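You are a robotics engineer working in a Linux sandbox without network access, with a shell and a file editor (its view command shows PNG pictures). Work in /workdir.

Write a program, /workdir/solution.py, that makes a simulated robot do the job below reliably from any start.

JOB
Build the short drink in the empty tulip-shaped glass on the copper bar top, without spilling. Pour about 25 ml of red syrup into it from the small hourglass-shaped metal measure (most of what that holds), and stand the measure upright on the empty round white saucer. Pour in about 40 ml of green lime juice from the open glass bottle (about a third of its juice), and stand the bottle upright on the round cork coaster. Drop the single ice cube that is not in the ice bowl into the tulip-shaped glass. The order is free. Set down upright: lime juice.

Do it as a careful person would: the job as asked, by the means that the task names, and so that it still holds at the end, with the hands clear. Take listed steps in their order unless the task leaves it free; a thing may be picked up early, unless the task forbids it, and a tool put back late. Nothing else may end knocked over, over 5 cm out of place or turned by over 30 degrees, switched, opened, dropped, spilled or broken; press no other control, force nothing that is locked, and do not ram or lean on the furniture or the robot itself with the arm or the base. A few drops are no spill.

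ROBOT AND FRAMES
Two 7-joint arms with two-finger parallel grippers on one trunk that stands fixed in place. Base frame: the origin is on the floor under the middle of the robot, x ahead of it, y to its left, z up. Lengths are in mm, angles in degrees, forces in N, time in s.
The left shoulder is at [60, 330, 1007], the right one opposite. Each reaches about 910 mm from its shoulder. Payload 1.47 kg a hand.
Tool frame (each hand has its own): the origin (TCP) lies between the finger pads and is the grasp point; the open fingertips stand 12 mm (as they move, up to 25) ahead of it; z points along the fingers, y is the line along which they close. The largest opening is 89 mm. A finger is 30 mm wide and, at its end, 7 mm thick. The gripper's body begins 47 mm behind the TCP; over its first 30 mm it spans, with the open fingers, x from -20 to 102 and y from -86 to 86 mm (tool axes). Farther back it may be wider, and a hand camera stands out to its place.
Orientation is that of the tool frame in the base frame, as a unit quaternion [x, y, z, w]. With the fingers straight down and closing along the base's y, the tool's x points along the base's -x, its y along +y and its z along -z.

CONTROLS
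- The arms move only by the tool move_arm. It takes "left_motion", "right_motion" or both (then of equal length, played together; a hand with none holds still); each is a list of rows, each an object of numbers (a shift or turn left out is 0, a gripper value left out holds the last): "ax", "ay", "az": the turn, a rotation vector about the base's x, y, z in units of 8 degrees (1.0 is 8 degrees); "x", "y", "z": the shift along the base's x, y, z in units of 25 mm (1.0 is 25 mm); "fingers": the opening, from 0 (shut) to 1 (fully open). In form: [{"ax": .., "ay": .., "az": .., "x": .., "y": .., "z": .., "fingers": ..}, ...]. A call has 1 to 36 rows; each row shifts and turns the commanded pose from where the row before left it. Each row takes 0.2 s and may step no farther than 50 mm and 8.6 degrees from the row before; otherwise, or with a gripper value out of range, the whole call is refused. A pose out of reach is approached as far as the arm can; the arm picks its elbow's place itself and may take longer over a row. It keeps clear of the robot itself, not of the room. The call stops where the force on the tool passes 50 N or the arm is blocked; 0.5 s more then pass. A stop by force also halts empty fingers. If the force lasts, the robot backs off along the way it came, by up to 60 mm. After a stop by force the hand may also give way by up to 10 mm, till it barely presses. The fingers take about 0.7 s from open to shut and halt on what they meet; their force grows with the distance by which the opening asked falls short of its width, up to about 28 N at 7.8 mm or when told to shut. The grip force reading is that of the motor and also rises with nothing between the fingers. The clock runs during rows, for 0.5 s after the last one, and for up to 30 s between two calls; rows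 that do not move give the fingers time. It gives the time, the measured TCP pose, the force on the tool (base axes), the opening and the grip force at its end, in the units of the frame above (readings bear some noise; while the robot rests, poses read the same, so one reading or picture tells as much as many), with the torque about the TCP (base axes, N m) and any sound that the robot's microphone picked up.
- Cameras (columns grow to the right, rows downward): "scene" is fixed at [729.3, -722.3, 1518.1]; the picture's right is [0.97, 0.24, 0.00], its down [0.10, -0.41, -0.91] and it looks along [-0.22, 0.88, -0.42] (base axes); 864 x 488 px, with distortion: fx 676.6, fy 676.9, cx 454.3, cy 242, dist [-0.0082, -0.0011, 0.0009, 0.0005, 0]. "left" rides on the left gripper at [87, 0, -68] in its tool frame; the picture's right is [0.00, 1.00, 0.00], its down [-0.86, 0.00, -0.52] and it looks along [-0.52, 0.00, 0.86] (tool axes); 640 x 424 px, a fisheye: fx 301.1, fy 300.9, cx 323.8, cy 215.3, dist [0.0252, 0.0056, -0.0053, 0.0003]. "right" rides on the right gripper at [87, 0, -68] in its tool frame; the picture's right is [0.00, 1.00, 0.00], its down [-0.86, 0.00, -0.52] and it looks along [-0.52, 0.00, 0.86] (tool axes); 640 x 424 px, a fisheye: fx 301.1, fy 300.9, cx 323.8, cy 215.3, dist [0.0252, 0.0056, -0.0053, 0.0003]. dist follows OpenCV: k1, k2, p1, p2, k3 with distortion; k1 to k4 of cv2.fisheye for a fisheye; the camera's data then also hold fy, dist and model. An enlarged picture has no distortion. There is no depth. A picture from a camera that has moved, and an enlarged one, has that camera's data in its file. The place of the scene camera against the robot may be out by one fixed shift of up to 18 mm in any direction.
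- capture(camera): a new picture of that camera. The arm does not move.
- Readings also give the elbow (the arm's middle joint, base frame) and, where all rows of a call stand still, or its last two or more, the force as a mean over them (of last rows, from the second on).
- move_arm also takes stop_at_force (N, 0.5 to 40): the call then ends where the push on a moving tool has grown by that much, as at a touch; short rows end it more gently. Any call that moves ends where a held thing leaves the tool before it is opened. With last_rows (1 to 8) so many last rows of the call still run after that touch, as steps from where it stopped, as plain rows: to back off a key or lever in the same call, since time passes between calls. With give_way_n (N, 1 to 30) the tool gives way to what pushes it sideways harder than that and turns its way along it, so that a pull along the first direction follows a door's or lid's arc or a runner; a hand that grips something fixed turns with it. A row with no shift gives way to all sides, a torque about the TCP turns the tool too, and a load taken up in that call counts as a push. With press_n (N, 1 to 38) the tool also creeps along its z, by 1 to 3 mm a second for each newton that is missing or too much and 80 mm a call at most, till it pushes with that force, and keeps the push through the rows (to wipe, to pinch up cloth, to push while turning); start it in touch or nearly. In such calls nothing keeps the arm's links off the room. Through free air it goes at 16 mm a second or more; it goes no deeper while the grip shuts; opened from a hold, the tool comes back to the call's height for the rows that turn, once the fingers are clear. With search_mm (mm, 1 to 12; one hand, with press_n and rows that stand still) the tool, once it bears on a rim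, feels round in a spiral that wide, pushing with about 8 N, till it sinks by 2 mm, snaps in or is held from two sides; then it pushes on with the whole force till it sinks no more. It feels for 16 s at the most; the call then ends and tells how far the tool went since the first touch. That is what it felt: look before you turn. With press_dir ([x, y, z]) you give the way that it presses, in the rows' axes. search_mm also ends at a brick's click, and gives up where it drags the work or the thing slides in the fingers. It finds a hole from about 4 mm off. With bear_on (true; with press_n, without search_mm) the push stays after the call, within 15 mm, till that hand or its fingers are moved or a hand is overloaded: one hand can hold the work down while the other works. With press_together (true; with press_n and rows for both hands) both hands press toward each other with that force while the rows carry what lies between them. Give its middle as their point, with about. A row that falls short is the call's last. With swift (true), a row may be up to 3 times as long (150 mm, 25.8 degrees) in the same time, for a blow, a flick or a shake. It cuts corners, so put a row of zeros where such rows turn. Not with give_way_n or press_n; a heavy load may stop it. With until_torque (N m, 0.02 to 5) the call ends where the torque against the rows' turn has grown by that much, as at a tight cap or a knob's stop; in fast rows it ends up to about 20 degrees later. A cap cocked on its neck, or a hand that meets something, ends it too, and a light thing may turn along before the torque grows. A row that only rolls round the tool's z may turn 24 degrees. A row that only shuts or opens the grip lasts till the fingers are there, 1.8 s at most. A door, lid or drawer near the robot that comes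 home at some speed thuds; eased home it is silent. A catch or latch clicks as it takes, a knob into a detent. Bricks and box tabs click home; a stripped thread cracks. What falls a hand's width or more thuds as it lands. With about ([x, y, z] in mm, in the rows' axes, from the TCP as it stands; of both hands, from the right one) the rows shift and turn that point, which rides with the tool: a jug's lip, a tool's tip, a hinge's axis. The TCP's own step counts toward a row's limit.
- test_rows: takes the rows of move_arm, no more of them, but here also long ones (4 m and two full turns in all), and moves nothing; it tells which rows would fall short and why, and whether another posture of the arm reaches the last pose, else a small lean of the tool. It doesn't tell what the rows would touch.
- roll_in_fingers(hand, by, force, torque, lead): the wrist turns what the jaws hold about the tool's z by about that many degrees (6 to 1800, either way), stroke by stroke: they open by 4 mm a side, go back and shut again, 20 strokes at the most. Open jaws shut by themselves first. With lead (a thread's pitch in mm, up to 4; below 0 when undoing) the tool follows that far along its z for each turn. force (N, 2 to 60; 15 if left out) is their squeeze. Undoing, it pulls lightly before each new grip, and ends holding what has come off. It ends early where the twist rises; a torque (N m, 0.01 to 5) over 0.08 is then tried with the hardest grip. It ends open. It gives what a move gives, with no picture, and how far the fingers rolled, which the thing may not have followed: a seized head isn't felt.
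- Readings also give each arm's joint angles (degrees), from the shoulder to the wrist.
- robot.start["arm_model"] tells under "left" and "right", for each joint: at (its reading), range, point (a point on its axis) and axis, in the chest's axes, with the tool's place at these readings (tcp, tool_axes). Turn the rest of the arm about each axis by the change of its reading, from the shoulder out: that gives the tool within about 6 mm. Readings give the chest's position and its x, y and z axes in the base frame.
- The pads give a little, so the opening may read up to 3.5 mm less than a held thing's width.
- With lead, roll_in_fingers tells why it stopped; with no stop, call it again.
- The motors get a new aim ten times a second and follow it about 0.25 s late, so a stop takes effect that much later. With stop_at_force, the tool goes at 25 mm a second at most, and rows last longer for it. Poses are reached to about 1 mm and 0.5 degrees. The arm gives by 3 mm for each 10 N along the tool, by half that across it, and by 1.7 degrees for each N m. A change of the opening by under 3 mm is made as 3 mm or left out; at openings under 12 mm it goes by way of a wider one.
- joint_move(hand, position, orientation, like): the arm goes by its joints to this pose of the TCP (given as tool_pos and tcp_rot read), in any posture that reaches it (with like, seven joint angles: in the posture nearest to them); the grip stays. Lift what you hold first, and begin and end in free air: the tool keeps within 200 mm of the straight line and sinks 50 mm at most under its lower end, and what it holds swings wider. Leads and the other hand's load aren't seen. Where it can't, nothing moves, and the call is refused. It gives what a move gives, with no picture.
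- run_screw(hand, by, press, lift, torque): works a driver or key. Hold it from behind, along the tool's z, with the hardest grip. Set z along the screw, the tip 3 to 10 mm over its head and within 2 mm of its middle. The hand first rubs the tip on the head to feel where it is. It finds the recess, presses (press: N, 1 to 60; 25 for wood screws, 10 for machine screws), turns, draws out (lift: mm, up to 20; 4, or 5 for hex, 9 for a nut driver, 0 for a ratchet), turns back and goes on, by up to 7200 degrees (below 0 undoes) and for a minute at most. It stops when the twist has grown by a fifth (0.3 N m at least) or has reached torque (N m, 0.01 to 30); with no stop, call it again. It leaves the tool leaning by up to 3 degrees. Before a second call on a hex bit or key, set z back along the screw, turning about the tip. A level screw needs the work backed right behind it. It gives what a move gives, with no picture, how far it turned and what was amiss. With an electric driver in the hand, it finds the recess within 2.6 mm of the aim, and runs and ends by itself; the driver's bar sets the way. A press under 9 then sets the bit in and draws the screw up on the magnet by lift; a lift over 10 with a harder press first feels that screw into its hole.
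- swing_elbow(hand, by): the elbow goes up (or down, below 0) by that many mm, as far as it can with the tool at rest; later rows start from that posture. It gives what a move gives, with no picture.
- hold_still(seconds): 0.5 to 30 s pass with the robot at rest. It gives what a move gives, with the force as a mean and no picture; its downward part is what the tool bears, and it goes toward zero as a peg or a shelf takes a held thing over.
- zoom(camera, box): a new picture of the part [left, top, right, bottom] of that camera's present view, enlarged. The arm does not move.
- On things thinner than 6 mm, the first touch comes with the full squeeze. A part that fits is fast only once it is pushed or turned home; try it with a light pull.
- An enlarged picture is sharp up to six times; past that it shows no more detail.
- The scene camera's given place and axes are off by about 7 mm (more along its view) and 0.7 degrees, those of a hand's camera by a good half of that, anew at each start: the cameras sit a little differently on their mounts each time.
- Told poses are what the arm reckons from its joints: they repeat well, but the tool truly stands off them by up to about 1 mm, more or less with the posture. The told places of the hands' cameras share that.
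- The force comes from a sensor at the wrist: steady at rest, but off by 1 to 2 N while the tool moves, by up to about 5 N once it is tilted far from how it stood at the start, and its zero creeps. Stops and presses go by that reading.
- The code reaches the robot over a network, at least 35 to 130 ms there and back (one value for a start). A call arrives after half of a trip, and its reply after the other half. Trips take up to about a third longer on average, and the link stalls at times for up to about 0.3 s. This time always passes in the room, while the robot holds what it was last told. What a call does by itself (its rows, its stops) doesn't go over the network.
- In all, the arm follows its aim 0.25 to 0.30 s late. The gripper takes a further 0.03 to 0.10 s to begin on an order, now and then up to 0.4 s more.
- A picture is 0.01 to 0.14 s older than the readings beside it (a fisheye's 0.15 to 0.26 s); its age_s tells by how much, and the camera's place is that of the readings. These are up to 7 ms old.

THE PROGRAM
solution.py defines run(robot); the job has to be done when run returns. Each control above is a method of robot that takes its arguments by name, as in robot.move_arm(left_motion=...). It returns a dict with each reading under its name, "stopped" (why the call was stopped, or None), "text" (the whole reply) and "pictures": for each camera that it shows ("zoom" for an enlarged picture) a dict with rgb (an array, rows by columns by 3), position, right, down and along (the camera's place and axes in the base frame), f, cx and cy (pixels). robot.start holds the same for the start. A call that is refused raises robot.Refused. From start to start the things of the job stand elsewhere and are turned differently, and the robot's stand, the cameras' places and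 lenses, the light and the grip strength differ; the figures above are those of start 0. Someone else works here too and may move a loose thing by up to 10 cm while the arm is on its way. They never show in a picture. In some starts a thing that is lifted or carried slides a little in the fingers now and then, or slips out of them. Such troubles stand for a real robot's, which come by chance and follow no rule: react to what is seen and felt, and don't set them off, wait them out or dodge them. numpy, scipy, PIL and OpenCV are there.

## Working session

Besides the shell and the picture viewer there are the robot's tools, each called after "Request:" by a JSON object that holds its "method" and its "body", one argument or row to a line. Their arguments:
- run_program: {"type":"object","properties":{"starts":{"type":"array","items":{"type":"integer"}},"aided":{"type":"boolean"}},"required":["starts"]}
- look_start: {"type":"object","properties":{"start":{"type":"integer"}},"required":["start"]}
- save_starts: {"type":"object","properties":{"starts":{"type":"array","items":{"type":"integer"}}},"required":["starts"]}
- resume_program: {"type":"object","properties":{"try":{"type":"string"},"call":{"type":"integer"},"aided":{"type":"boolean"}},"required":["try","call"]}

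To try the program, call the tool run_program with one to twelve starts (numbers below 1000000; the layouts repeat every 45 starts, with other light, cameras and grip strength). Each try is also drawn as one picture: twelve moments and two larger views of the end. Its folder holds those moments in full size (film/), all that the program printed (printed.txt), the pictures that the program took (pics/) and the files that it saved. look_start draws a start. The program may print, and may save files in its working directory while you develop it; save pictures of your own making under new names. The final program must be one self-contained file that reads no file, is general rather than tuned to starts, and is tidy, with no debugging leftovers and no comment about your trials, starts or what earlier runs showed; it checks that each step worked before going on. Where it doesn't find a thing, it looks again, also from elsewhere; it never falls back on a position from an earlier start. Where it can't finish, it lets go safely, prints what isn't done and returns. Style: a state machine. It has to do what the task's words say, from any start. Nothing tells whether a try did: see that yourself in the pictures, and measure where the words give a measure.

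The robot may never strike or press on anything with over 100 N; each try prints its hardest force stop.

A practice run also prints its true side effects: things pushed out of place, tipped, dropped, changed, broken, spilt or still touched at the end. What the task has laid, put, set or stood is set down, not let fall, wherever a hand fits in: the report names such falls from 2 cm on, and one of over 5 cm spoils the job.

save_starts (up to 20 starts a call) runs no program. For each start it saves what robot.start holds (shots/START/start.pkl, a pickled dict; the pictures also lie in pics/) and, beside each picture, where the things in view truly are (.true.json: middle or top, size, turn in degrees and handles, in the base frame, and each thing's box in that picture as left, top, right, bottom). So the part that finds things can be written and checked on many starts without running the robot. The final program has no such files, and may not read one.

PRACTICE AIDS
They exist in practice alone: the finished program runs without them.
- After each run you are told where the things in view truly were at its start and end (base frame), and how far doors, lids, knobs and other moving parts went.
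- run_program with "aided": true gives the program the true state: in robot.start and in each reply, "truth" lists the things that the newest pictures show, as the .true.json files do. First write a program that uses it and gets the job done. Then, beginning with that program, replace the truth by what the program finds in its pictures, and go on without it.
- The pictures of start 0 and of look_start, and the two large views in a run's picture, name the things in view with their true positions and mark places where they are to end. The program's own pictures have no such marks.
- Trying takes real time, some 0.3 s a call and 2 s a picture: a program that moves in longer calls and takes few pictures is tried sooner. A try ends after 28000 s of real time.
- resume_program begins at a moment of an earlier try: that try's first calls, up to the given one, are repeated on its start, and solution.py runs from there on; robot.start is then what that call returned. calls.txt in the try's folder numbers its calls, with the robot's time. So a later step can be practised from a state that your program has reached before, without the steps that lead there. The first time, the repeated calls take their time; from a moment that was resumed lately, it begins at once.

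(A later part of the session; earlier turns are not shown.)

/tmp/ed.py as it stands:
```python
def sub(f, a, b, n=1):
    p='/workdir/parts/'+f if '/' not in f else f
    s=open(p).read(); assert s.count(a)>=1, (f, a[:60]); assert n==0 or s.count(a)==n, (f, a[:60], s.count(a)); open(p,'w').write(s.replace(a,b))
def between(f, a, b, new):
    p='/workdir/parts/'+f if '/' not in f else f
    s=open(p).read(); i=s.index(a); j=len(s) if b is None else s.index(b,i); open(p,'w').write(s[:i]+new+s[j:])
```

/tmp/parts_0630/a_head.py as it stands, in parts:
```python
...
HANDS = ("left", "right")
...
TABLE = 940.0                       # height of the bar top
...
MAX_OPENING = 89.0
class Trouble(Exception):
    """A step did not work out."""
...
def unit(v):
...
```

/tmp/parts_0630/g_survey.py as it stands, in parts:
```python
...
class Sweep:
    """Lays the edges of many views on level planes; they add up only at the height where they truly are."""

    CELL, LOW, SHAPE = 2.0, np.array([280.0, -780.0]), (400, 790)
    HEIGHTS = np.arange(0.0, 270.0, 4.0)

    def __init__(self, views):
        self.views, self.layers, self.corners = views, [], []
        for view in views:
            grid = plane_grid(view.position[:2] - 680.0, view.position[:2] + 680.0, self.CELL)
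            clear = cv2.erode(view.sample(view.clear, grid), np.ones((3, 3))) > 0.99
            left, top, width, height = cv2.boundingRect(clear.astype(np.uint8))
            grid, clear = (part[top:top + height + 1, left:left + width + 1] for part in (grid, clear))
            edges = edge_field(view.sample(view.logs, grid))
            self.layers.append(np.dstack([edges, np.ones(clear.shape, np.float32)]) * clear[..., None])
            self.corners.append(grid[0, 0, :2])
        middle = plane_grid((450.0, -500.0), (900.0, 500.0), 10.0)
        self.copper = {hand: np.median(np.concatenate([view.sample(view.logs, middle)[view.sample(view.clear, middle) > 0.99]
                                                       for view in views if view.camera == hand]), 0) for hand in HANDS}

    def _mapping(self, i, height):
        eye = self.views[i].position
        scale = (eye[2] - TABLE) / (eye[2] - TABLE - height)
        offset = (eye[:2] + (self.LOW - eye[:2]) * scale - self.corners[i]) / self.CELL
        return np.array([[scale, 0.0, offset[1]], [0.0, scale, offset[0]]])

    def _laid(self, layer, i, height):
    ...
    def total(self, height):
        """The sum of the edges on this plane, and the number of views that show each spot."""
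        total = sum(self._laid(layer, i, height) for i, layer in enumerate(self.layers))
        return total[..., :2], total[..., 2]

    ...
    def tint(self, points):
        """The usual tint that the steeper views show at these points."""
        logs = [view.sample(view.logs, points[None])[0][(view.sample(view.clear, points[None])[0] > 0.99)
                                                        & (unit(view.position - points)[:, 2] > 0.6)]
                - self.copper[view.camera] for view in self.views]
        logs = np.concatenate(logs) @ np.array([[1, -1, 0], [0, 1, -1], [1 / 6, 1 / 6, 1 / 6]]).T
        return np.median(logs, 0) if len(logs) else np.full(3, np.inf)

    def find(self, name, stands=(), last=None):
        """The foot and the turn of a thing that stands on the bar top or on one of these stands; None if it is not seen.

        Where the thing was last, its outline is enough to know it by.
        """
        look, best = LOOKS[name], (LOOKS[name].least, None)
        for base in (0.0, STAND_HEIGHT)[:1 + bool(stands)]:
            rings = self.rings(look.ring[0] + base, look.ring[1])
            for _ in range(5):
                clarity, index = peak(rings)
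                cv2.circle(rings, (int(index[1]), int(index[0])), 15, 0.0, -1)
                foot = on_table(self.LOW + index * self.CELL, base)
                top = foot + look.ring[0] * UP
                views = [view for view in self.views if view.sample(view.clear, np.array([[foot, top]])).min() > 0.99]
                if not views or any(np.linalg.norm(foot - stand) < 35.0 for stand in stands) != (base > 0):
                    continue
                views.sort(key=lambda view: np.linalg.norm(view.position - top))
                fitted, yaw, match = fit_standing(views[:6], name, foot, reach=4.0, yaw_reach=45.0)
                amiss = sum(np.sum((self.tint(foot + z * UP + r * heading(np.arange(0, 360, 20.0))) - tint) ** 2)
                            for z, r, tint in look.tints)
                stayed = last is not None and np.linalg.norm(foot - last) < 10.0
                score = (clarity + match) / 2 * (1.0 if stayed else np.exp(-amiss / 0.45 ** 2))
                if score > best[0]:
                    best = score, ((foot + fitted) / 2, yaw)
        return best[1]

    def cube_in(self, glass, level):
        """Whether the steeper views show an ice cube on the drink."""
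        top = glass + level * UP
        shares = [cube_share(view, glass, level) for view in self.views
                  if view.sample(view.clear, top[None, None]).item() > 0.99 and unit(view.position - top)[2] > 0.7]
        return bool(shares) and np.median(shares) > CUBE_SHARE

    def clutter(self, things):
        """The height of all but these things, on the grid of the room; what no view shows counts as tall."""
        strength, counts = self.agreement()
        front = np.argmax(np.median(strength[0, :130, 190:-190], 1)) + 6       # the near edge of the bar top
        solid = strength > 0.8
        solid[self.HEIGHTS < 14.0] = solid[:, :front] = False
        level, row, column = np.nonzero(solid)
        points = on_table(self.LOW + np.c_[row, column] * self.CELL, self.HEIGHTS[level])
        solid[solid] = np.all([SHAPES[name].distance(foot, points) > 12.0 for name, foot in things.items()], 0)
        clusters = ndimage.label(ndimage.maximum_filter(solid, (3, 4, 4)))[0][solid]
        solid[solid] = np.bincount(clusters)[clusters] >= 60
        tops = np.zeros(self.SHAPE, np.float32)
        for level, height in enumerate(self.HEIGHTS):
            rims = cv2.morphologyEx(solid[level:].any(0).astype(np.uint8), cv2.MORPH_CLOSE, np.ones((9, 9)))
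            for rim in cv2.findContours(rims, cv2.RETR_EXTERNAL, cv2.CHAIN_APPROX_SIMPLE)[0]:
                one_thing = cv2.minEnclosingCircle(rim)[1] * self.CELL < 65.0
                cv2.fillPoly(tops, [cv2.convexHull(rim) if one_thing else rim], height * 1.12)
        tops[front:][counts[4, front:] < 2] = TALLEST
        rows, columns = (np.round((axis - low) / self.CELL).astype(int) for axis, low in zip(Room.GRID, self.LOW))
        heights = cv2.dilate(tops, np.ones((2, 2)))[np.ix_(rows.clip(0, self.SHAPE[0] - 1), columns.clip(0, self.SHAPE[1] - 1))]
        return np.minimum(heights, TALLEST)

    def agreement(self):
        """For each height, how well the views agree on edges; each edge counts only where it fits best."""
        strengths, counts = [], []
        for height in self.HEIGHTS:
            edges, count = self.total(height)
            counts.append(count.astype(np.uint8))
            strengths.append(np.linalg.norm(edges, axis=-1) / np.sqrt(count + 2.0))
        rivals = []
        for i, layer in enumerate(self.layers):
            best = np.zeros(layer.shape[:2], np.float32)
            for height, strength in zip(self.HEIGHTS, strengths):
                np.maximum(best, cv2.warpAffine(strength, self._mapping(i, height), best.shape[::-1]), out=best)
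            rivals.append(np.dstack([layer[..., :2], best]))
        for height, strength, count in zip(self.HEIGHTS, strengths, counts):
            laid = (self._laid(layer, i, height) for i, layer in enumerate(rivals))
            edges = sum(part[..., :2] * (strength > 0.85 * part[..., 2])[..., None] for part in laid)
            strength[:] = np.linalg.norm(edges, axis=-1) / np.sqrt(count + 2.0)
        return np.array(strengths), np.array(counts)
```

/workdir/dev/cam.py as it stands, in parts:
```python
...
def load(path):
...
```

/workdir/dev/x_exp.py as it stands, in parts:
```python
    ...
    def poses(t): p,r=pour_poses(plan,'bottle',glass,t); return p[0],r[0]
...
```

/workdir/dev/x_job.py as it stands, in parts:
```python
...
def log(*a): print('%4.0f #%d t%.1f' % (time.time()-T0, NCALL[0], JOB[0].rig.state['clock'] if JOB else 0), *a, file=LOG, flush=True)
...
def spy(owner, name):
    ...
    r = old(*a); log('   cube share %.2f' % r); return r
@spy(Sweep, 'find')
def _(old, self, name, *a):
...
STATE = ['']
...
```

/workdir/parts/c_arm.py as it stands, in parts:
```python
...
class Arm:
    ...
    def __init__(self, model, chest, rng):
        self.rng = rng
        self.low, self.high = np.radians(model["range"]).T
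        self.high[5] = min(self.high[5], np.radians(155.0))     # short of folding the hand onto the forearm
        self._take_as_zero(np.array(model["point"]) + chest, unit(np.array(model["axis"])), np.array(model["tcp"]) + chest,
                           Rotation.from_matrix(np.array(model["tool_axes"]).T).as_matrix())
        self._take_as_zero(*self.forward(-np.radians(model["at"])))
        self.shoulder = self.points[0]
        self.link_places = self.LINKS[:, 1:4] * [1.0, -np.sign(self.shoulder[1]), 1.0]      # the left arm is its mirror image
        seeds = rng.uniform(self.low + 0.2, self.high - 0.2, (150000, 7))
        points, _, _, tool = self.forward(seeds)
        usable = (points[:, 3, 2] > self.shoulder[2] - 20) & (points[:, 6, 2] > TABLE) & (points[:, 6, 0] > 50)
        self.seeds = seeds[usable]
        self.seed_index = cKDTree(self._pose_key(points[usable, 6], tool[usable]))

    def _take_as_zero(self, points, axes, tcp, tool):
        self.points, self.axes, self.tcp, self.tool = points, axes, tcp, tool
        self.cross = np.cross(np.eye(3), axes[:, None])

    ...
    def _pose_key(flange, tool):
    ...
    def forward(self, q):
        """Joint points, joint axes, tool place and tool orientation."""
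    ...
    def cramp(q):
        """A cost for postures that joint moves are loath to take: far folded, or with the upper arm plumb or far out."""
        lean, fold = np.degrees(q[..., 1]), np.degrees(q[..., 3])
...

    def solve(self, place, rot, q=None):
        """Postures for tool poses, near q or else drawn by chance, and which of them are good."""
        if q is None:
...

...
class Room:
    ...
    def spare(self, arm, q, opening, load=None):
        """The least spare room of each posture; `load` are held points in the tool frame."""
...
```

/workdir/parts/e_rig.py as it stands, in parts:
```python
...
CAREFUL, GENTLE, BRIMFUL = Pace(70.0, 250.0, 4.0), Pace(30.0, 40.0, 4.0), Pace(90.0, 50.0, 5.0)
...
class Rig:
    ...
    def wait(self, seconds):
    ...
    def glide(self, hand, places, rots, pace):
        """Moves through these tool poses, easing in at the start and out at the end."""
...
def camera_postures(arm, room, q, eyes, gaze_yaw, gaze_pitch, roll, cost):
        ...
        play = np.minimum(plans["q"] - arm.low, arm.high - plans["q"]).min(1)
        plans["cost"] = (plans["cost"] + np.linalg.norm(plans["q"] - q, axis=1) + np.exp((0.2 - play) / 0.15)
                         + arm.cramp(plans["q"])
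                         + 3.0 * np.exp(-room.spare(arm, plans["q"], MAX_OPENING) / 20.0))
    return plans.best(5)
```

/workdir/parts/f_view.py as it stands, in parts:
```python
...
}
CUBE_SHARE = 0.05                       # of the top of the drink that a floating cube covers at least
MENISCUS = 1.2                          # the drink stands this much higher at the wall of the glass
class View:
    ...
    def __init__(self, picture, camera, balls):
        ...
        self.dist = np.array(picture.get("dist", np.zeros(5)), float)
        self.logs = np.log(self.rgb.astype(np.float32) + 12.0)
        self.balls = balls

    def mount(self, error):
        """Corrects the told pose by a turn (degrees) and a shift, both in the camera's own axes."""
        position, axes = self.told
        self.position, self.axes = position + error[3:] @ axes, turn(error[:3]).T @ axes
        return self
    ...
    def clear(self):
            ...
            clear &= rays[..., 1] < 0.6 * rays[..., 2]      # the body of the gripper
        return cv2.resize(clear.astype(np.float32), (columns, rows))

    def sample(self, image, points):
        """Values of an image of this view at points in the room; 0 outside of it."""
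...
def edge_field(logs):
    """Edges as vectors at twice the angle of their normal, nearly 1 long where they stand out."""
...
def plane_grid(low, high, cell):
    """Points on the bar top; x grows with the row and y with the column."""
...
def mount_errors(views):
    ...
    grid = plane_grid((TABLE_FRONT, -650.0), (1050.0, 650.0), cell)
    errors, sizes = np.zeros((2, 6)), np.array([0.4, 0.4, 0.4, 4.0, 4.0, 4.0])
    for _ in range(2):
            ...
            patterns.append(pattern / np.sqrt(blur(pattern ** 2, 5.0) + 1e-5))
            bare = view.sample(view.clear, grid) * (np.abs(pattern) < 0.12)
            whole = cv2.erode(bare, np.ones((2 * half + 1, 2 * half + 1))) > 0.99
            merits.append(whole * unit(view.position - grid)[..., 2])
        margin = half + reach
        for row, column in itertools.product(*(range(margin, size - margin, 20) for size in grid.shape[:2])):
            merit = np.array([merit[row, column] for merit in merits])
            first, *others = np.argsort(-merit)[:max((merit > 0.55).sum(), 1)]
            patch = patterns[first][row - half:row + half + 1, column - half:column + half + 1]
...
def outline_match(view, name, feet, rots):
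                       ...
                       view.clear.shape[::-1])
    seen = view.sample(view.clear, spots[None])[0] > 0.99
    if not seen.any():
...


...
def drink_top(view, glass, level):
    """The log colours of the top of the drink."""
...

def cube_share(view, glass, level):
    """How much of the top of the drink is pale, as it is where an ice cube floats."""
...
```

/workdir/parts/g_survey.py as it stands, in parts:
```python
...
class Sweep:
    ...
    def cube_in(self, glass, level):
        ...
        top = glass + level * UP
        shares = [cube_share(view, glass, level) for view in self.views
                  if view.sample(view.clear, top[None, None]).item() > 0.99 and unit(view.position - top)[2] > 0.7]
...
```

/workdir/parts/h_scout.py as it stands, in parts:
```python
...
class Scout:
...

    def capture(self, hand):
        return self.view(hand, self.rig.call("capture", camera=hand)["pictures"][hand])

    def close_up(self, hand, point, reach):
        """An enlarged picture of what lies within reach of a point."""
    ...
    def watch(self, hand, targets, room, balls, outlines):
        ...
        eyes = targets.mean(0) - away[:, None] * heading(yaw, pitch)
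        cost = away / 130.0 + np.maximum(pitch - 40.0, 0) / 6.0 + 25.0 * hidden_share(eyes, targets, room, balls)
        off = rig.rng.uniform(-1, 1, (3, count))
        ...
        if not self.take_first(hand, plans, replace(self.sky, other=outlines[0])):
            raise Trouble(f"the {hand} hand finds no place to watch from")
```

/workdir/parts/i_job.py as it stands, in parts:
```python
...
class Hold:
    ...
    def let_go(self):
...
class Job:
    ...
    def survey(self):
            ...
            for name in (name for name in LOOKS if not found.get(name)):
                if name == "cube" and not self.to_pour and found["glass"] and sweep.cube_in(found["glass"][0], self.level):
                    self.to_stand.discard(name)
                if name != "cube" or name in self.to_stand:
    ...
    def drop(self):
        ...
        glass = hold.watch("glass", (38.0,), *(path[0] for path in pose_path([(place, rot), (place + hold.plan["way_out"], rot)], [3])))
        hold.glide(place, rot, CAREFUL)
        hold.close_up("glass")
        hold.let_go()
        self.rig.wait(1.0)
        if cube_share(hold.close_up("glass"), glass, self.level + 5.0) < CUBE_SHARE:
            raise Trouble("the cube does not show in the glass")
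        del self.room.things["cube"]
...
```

View /workdir/view/a.png

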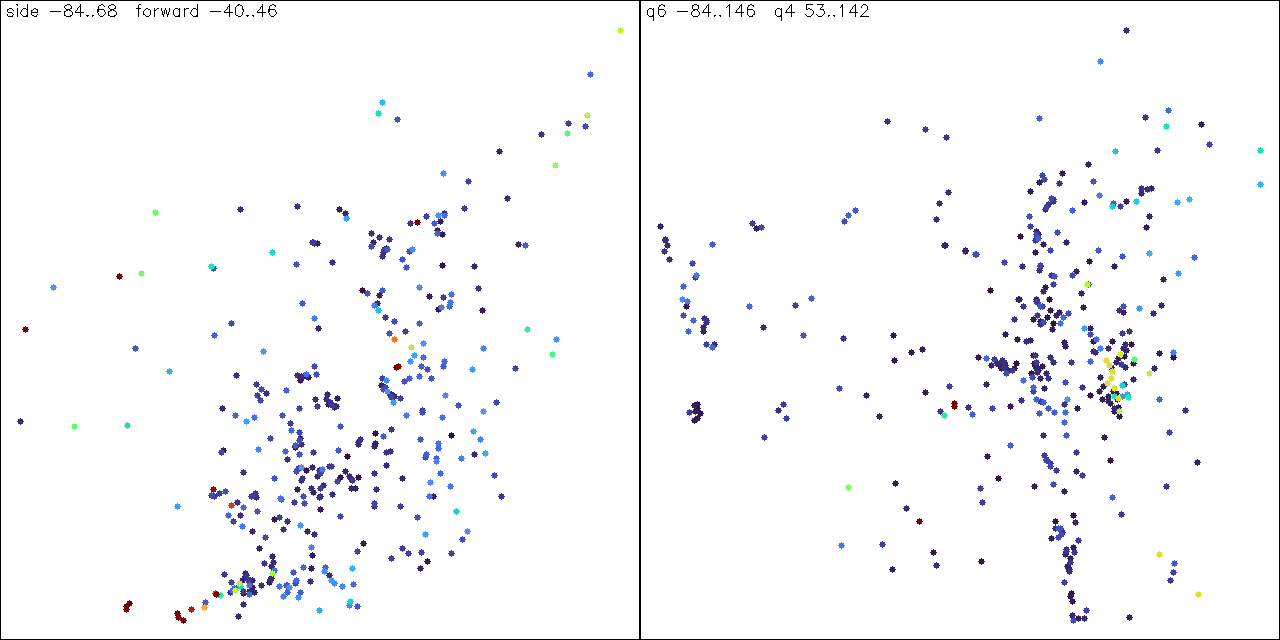

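```bash
cd /workdir; export OMP_NUM_THREADS=1 OPENBLAS_NUM_THREADS=1; python3 - <<'E'
exec(open('/tmp/ed.py').read())
between('c_arm.py','        """A cost for postures that joint','\n    def solve','''        """A cost for postures that joint moves are loath to take: far folded, the upper arm plumb or far askew."""
        lean, fold = np.degrees(q[..., 1]), np.degrees(q[..., 3])
        askew = np.hypot(lean * np.sin(q[..., 0]), np.minimum(lean * np.cos(q[..., 0]), 0))
        return np.maximum([fold - 150.0, 10.0 - np.abs(lean), askew - 38.0], 0).sum(0) / 4.0
''')
sub('e_rig.py','''        plans["cost"] = (plans["cost"] + np.linalg.norm(plans["q"] - q, axis=1) + np.exp((0.2 - play) / 0.15)
                         + arm.cramp(plans["q"])
                         + 3.0 * np.exp(-room.spare(arm, plans["q"], MAX_OPENING) / 20.0))''','''        spare, straight_wrist = room.spare(arm, plans["q"], MAX_OPENING), np.clip(0.6 - plans["q"][:, 5], 0, 0.6)
        plans["cost"] = (plans["cost"] + np.linalg.norm(plans["q"] - q, axis=1) + np.exp((0.2 - play) / 0.15)
                         + arm.cramp(plans["q"]) + 4.0 * straight_wrist + 3.0 * np.exp(-spare / 20.0))''')
sub('h_scout.py','''    def capture(self, hand):
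''','''    def capture(self, hand):
        self.rig.wait(0.5)      # pictures are older than the readings, so the arm has to be at rest
''')
sub('h_scout.py','''            raise Trouble(f"the {hand} hand finds no place to watch from")
''','''            raise Trouble(f"the {hand} hand finds no place to watch from")
        rig.wait(1.0)
''')
sub('h_scout.py','cost = away / 130.0 + np.maximum(pitch - 40.0, 0) / 6.0','cost = away / 150.0 + np.maximum(pitch - 35.0, 0) / 3.0')
between('f_view.py','def cube_share',None,'''def cube_share(top):
    """How much of the top of the drink is pale, as it is where an ice cube floats."""
    return np.mean(top[:, 1] > np.percentile(top[:, 1], 20) + 0.5)
''')
sub('g_survey.py','cube_share(view, glass, level) for view','cube_share(drink_top(view, glass, level)) for view')
sub('f_view.py','CUBE_SHARE = 0.05','CUBE_SHARE = 0.12')
sub('i_job.py','''        hold.glide(place, rot, CAREFUL)
        hold.close_up("glass")
        hold.let_go()
        self.rig.wait(1.0)
        if cube_share(hold.close_up("glass"), glass, self.level + 5.0) < CUBE_SHARE:
''','''        before = drink_top(hold.close_up("glass"), glass, self.level)
        hold.glide(place, rot, CAREFUL)
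        hold.let_go()
        self.rig.wait(1.0)
        change = np.abs(drink_top(hold.close_up("glass"), glass, self.level) - before).max(1)
        if np.mean(change > 0.2) < CUBE_SHARE:
''')
sub('i_job.py','''                if name == "cube" and not self.to_pour and found["glass"] and sweep.cube_in(found["glass"][0], self.level):
''','''                let_go_in_glass = name == "cube" and name in last and np.hypot(*(last[name] - last["glass"])[:2]) < 40.0
                if let_go_in_glass and found["glass"] and sweep.cube_in(found["glass"][0], self.level):
''')
sub('dev/x_job.py','''@spy(Sweep, 'find')''','''TOPS = []
@spy(G, 'drink_top')
def _(old, *a):
    r = old(*a); TOPS.append(r)
    if STATE[0] == 'drop' and len(TOPS) > 1: log('   top changed %.2f, pale before %.2f after %.2f' % (np.mean(np.abs(r-TOPS[-2]).max(1) > 0.2), *(np.mean(t[:, 1] > np.percentile(t[:, 1], 20)+0.5) for t in TOPS[-2:])))
    return r
@spy(Sweep, 'find')''')
E
python3 dev/build.py dev/x_job.py
```

```text
1969 lines
```

Request:
{"method": "run_program", "body": {
  "starts": [18,19,20,21,22,23],
  "aided": true
}}

```text
start 18: the simulator could not run this start; take another

start 19: the simulator could not run this start; take another

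start 20: the simulator could not run this start; take another

start 21: the simulator could not run this start; take another

start 22: the simulator could not run this start; take another

start 23: the simulator could not run this start; take another
```

```bash
cd /workdir; ls -la runs | tail -8; for d in runs/035_*; do echo $d; ls $d; tail -5 $d/log.txt; done; free -m; df -h /workdir /tmp | cat; ps aux --sort=-rss | head -8 | cut -c1-200; du -sh runs shots
```

```text
drwxr-xr-x  4 agent agent 4096 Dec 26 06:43 034_start13
drwxr-xr-x  4 agent agent 4096 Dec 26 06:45 034_start14
drwxr-xr-x  4 agent agent 4096 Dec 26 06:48 035_start18
drwxr-xr-x  4 agent agent 4096 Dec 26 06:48 035_start19
drwxr-xr-x  4 agent agent 4096 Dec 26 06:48 035_start20
drwxr-xr-x  4 agent agent 4096 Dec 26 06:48 035_start21
drwxr-xr-x  4 agent agent 4096 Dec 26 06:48 035_start22
drwxr-xr-x  4 agent agent 4096 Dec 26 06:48 035_start23
runs/035_start18
log.txt
pics
printed.txt
solution.py
  35 #35 t42.6    step left to [ 86.4  11.2 -49.5  73.1  85.1 -11.7 -55.3] got [ 51.6   9.7  -6.7  66.   97.  -17.9 -76.7] off 45
 690 #114 t131.4    find coaster [841.4  -3.7 940. ] err [ 1.4 -0.7]
 691 #114 t131.4    find saucer [886.7 224.4 940. ] err [ 0.7 -0.6]
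 692 #114 t131.4    find glass [455.6  47.  940. ] err [ 0.6 -1. ]
 694 #114 t131.4    find measure [690.7  15.9 940. ] err [-0.3 -1.1]
runs/035_start19
log.txt
pics
printed.txt
solution.py
  40 #35 t44.1    refused joint_move was refused: it found no way there; nothing moved
  40 #35 t44.1    step left to [104.9  12.4 -84.6  85.4  51.7  29.1 -34.5] got [  64.3  -11.9  -20.9   83.7  151.3  -69.6 -145.3] off inf
  42 #36 t47.9    step left to [ 86.2  11.  -49.2  73.2  84.9 -11.7 -55.2] got [ 52.6   9.2  -7.5  67.6  93.6 -17.8 -72.7] off 44
 703 #112 t139.3    find coaster [706.9 161.2 940. ] err [-1.1 -0.8]
 706 #112 t139.3    find saucer [868.1 357.1 940. ] err [-0.9 -0.9]
runs/035_start20
log.txt
pics
printed.txt
solution.py
  21 #18 t23.3    step right to [-112.7  -49.8   14.3  118.3   63.   112.9  -82.8] got [-105.6  -48.4   12.4  118.6   60.1  108.5  -80.5] off 28
  40 #34 t42.1    refused joint_move was refused: it found no way there; nothing moved
  40 #34 t42.1    step left to [105.   12.5 -84.7  85.3  51.8  29.  -34.5] got [  64.4  -11.5  -21.1   83.2  151.5  -70.  -145.4] off inf
  42 #35 t45.9    step left to [ 86.3  11.2 -49.4  72.9  85.1 -11.9 -55.3] got [ 52.6   9.4  -7.4  67.2  93.7 -18.4 -73.1] off 44
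 169 #106 t133.0    find coaster [795.   44.1 940. ] err [-1.   0.1]
runs/035_start21
log.txt
pics
printed.txt
solution.py
   2 #0 t0.0 SURVEY
  17 #16 t21.8    step right to [-112.7  -49.7   14.3  118.2   63.   112.9  -82.8] got [-105.7  -48.5   12.3  118.8   60.3  108.5  -80.4] off 28
 686 #101 t120.8    find coaster [888.1 217.8 940. ] err [-0.9 -0.2]
 688 #101 t120.8    find saucer [766.1 502.  940. ] err [-0.9 -0. ]
runs/035_start22
log.txt
pics
printed.txt
solution.py
  13 #11 t14.3    step left to [-127.   -60.4   13.7  121.2   68.3  121.4  -81.5] got [-119.4  -59.    12.7  121.9   65.4  115.8  -79.1] off 34
  21 #18 t23.0    step right to [-112.7  -49.8   14.3  118.3   63.   112.9  -82.8] got [-105.6  -48.6   12.3  118.8   60.2  108.5  -80.8] off 28
  39 #36 t42.5    refused joint_move was refused: it found no way there; nothing moved
  39 #36 t42.5    step left to [105.   12.4 -84.7  85.5  51.7  29.1 -34.4] got [  64.4  -11.9  -21.    83.8  151.3  -69.5 -145. ] off inf
  42 #37 t46.8    step left to [ 86.3  11.  -49.3  73.3  85.  -11.6 -55.1] got [ 51.4   9.5  -6.5  66.2  96.7 -17.7 -76. ] off 45
runs/035_start23
log.txt
pics
printed.txt
solution.py
  39 #35 t41.1    step left to [105.1  12.5 -84.8  85.5  51.8  29.1 -34.6] got [  64.4  -11.9  -21.1   83.7  151.3  -69.6 -145.3] off inf
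  42 #36 t44.8    step left to [ 86.3  11.1 -49.5  73.2  85.  -11.7 -55.2] got [ 51.3   9.6  -6.5  66.1  96.9 -17.6 -76.4] off 45
 160 #107 t127.4    find coaster [ 667.9 -404.1  940. ] err [0.9 0.9]
 164 #107 t127.4    find saucer [ 842.4 -202.5  940. ] err [0.4 0.5]
 168 #107 t127.4    find glass [ 426.3 -357.5  940. ] err [0.3 0.5]
               total        used        free      shared  buff/cache   available
Mem:            3984         343        3676          13         177        3641
Swap:              0           0           0
Filesystem      Size  Used Avail Use% Mounted on
/dev/vda        252G  5.2G   76G   7% /
/dev/vda        252G  5.2G   76G   7% /
USER       PID %CPU %MEM    VSZ   RSS TTY      STAT START   TIME COMMAND
root         1  0.4  0.3  67088 14592 ?        S<Ll 01:26   1:24 /process_api --firecracker-init --addr 0.0.0.0:2024 --max-ws-buffer-size 32768 --block-local-connections --log-vsock-port 5002 --contro
agent     7468  0.0  0.1   7112  4232 ?        R    07:00   0:00 ps aux --sort=-rss
agent     7470  0.0  0.0   7696  3388 ?        S    07:00   0:00 cut -c1-200
agent     7469  0.0  0.0   7696  3288 ?        S    07:00   0:00 head -8
agent      444  0.0  0.0   6020  3232 ?        Ss   01:26   0:00 bash /dev/fd/3
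agent     7447  0.0  0.0   6020  3224 ?        S    07:00   0:00 bash /dev/fd/3
2.7G	runs
207M	shots
```

```bash
cd /workdir; export OMP_NUM_THREADS=1 OPENBLAS_NUM_THREADS=1; python3 - <<'E'
exec(open('/tmp/ed.py').read())
between('c_arm.py','        seeds = rng.uniform(self.low + 0.2','\n    def _take_as_zero','''        self.seeds, keys = map(np.concatenate, zip(*(self._draw_seeds(10000) for _ in range(15))))
        self.seed_index = cKDTree(keys)

    def _draw_seeds(self, count):
        """Postures over the bar top to start a search from, and the keys of their poses."""
        seeds = self.rng.uniform(self.low + 0.2, self.high - 0.2, (count, 7))
        points, _, _, tool = self.forward(seeds)
        usable = (points[:, 3, 2] > self.shoulder[2] - 20) & (points[:, 6, 2] > TABLE) & (points[:, 6, 0] > 50)
        return seeds[usable], self._pose_key(points[usable, 6], tool[usable])
''')
sub('f_view.py','''        self.logs = np.log(self.rgb.astype(np.float32) + 12.0)
        self.balls = balls
''','''        self.balls = balls

    @property
    def logs(self):
        return cv2.LUT(self.rgb, np.log(np.arange(12.0, 268.0, dtype=np.float32)))
''')
sub('f_view.py','''        return cv2.resize(clear.astype(np.float32), (columns, rows))
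''','''        return cv2.resize(clear.astype(np.uint8), (columns, rows))

    def shows(self, points):
        return self.sample(self.clear, points) > 0
''')
sub('f_view.py','''            bare = view.sample(view.clear, grid) * (np.abs(pattern) < 0.12)
            whole = cv2.erode(bare, np.ones((2 * half + 1, 2 * half + 1))) > 0.99
            merits.append(whole * unit(view.position - grid)[..., 2])
        margin = half + reach
        for row, column in itertools.product(*(range(margin, size - margin, 20) for size in grid.shape[:2])):
            merit = np.array([merit[row, column] for merit in merits])
''','''            whole = ndimage.minimum_filter(view.shows(grid) & (np.abs(pattern) < 0.12), 2 * half + 1)
            merits.append(whole[rows, columns] * unit(view.position - grid[rows, columns])[:, 2])
        for row, column, merit in zip(rows, columns, np.transpose(merits)):
''')
sub('f_view.py','''    errors, sizes = np.zeros((2, 6))''','''    margin = half + reach
    rows, columns = np.mgrid[margin:grid.shape[0] - margin:20, margin:grid.shape[1] - margin:20].reshape(2, -1)
    errors, sizes = np.zeros((2, 6))''')
sub('f_view.py','view.sample(view.clear, spots[None])[0] > 0.99','view.shows(spots[None])[0]')
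between('g_survey.py','    def __init__(self, views):','    def _mapping','''    def __init__(self, views):
        self.views, self.layers, self.corners = views, [], []
        for view in views:
            grid = plane_grid(view.position[:2] - 680.0, view.position[:2] + 680.0, self.CELL)
            clear = ndimage.minimum_filter(view.shows(grid), 4)
            left, top, width, height = cv2.boundingRect(clear.astype(np.uint8))
            grid, clear = (part[top:top + height + 1, left:left + width + 1] for part in (grid, clear))
            layer = np.dstack([edge_field(view.sample(view.logs, grid)), clear]) * clear[..., None]
            self.layers.append(np.round(layer * self.FULL).astype(np.int16))
            self.corners.append(grid[0, 0, :2].copy())
        middle = plane_grid((450.0, -500.0), (900.0, 500.0), 10.0)
        self.copper = {hand: np.median(np.concatenate([view.sample(view.logs, middle)[view.shows(middle)]
                                                       for view in views if view.camera == hand]), 0) for hand in HANDS}

''')
sub('g_survey.py','''    HEIGHTS = np.arange(0.0, 270.0, 4.0)
''','''    HEIGHTS = np.arange(0.0, 270.0, 4.0)
    FULL = np.float32(500)      # edges are kept as whole numbers, of which this one stands for 1
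''')
sub('g_survey.py','for i, layer in enumerate(self.layers))\n        return total','for i, layer in enumerate(self.layers)) / self.FULL\n        return total')
sub('g_survey.py','''[(view.sample(view.clear, points[None])[0] > 0.99)
                                                        & (unit(view.position - points)[:, 2] > 0.6)]''','''[view.shows(points[None])[0] & (unit(view.position - points)[:, 2] > 0.6)]''')
sub('g_survey.py','view.sample(view.clear, np.array([[foot, top]])).min() > 0.99','view.shows(np.array([[foot, top]])).all()')
sub('g_survey.py','view.sample(view.clear, top[None, None]).item() > 0.99','view.shows(top[None, None]).all()')
sub('g_survey.py','''        strength, counts = self.agreement()
        front = np.argmax(np.median(strength[0, :130, 190:-190], 1)) + 6       # the near edge of the bar top
        solid = strength > 0.8
''','''        solid = self.agreement()
        front = np.argmax(np.median(solid[0, :130, 190:-190], 1)) + 6       # the near edge of the bar top
        solid = solid > 0.8
''')
sub('g_survey.py','counts[4, front:] < 2','self.total(16.0)[1][front:] < 2')
between('g_survey.py','        strengths, counts = [], []',None,'''        strengths, rivals = np.empty((len(self.HEIGHTS), *self.SHAPE), np.int16), []
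        for height, strength in zip(self.HEIGHTS, strengths):
            edges, count = self.total(height)
            strength[:] = self.FULL * np.hypot(edges[..., 0], edges[..., 1]) / np.sqrt(count + 2.0)
        for i, layer in enumerate(self.layers):
            rivals.append(np.zeros(layer.shape[:2], np.int16))
            for height, strength in zip(self.HEIGHTS, strengths):
                np.maximum(rivals[i], cv2.warpAffine(strength, self._mapping(i, height), layer.shape[1::-1]), out=rivals[i])
        for height, strength in zip(self.HEIGHTS, strengths):
            total = np.zeros((*self.SHAPE, 3), np.float32)
            for i, (layer, rival) in enumerate(zip(self.layers, rivals)):
                laid = self._laid(layer, i, height)
                laid[strength <= np.float32(0.85) * self._laid(rival, i, height), :2] = 0
                total += laid
            strength[:] = np.hypot(total[..., 0], total[..., 1]) / np.sqrt(total[..., 2] / self.FULL + 2.0)
        return strengths
''')
sub('g_survey.py','solid = solid > 0.8\n','solid = solid > 0.8 * self.FULL\n')
sub('g_survey.py','ndimage.label(ndimage.maximum_filter(solid, (3, 4, 4)))[0][solid]','ndimage.label(ndimage.maximum_filter(solid, (3, 4, 4)), output=np.uint16)[0][solid]')
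E
grep -n "\.clear" parts/*.py; python3 /tmp/mem.py new; python3 -c "
import numpy as np
a,b=np.load('/tmp/H_old.npy'),np.load('/tmp/H_new.npy'); print((a>0).sum(),(b>0).sum(),(abs(a-b)>10).sum())"
```

```text
parts/f_view.py:74:        return self.sample(self.clear, points) > 0
parts/f_view.py:162:                       view.clear.shape[::-1])
import peak 93 now 93 cpu 0
shots 26 peak 158 now 114 cpu 1
arms peak 147 now 147 cpu 2
sky peak 238 now 176 cpu 2
views peak 176 now 176 cpu 2
mount peak 331 now 289 cpu 13
sweep peak 297 now 297 cpu 16
find peak 298 now 298 cpu 24
{'coaster': array([691.5, 177. , 940. ]), 'saucer': array([902.7, 174.2, 940. ]), 'glass': array([495.8, 135.6, 940. ]), 'measure': array([469.9, 222.1, 940. ]), 'bottle': array([557.5, 378.8, 940. ]), 'cube': array([592.4, 236.3, 940. ])}
clutter peak 343 now 241 cpu 52
room peak 331 now 271 cpu 52
plan peak 364 now 325 cpu 65
10772 11036 816
```

```bash
cd /workdir; export OMP_NUM_THREADS=1 OPENBLAS_NUM_THREADS=1; python3 - <<'E'
exec(open('/tmp/ed.py').read())
sub('g_survey.py',', output=np.uint16)',')')
sub('e_rig.py','4.0 * straight_wrist','7.0 * straight_wrist')
import numpy as np,cv2
a,b=np.load('/tmp/H_old.npy'),np.load('/tmp/H_new.npy')
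cv2.imwrite('view/a.png',cv2.resize(cv2.applyColorMap((np.vstack([a,b])*0.95).astype(np.uint8),cv2.COLORMAP_TURBO),None,fx=2,fy=2,interpolation=cv2.INTER_NEAREST))
E
python3 dev/build.py dev/x_job.py; rm -rf runs/035_*
```

```text
1978 lines
```

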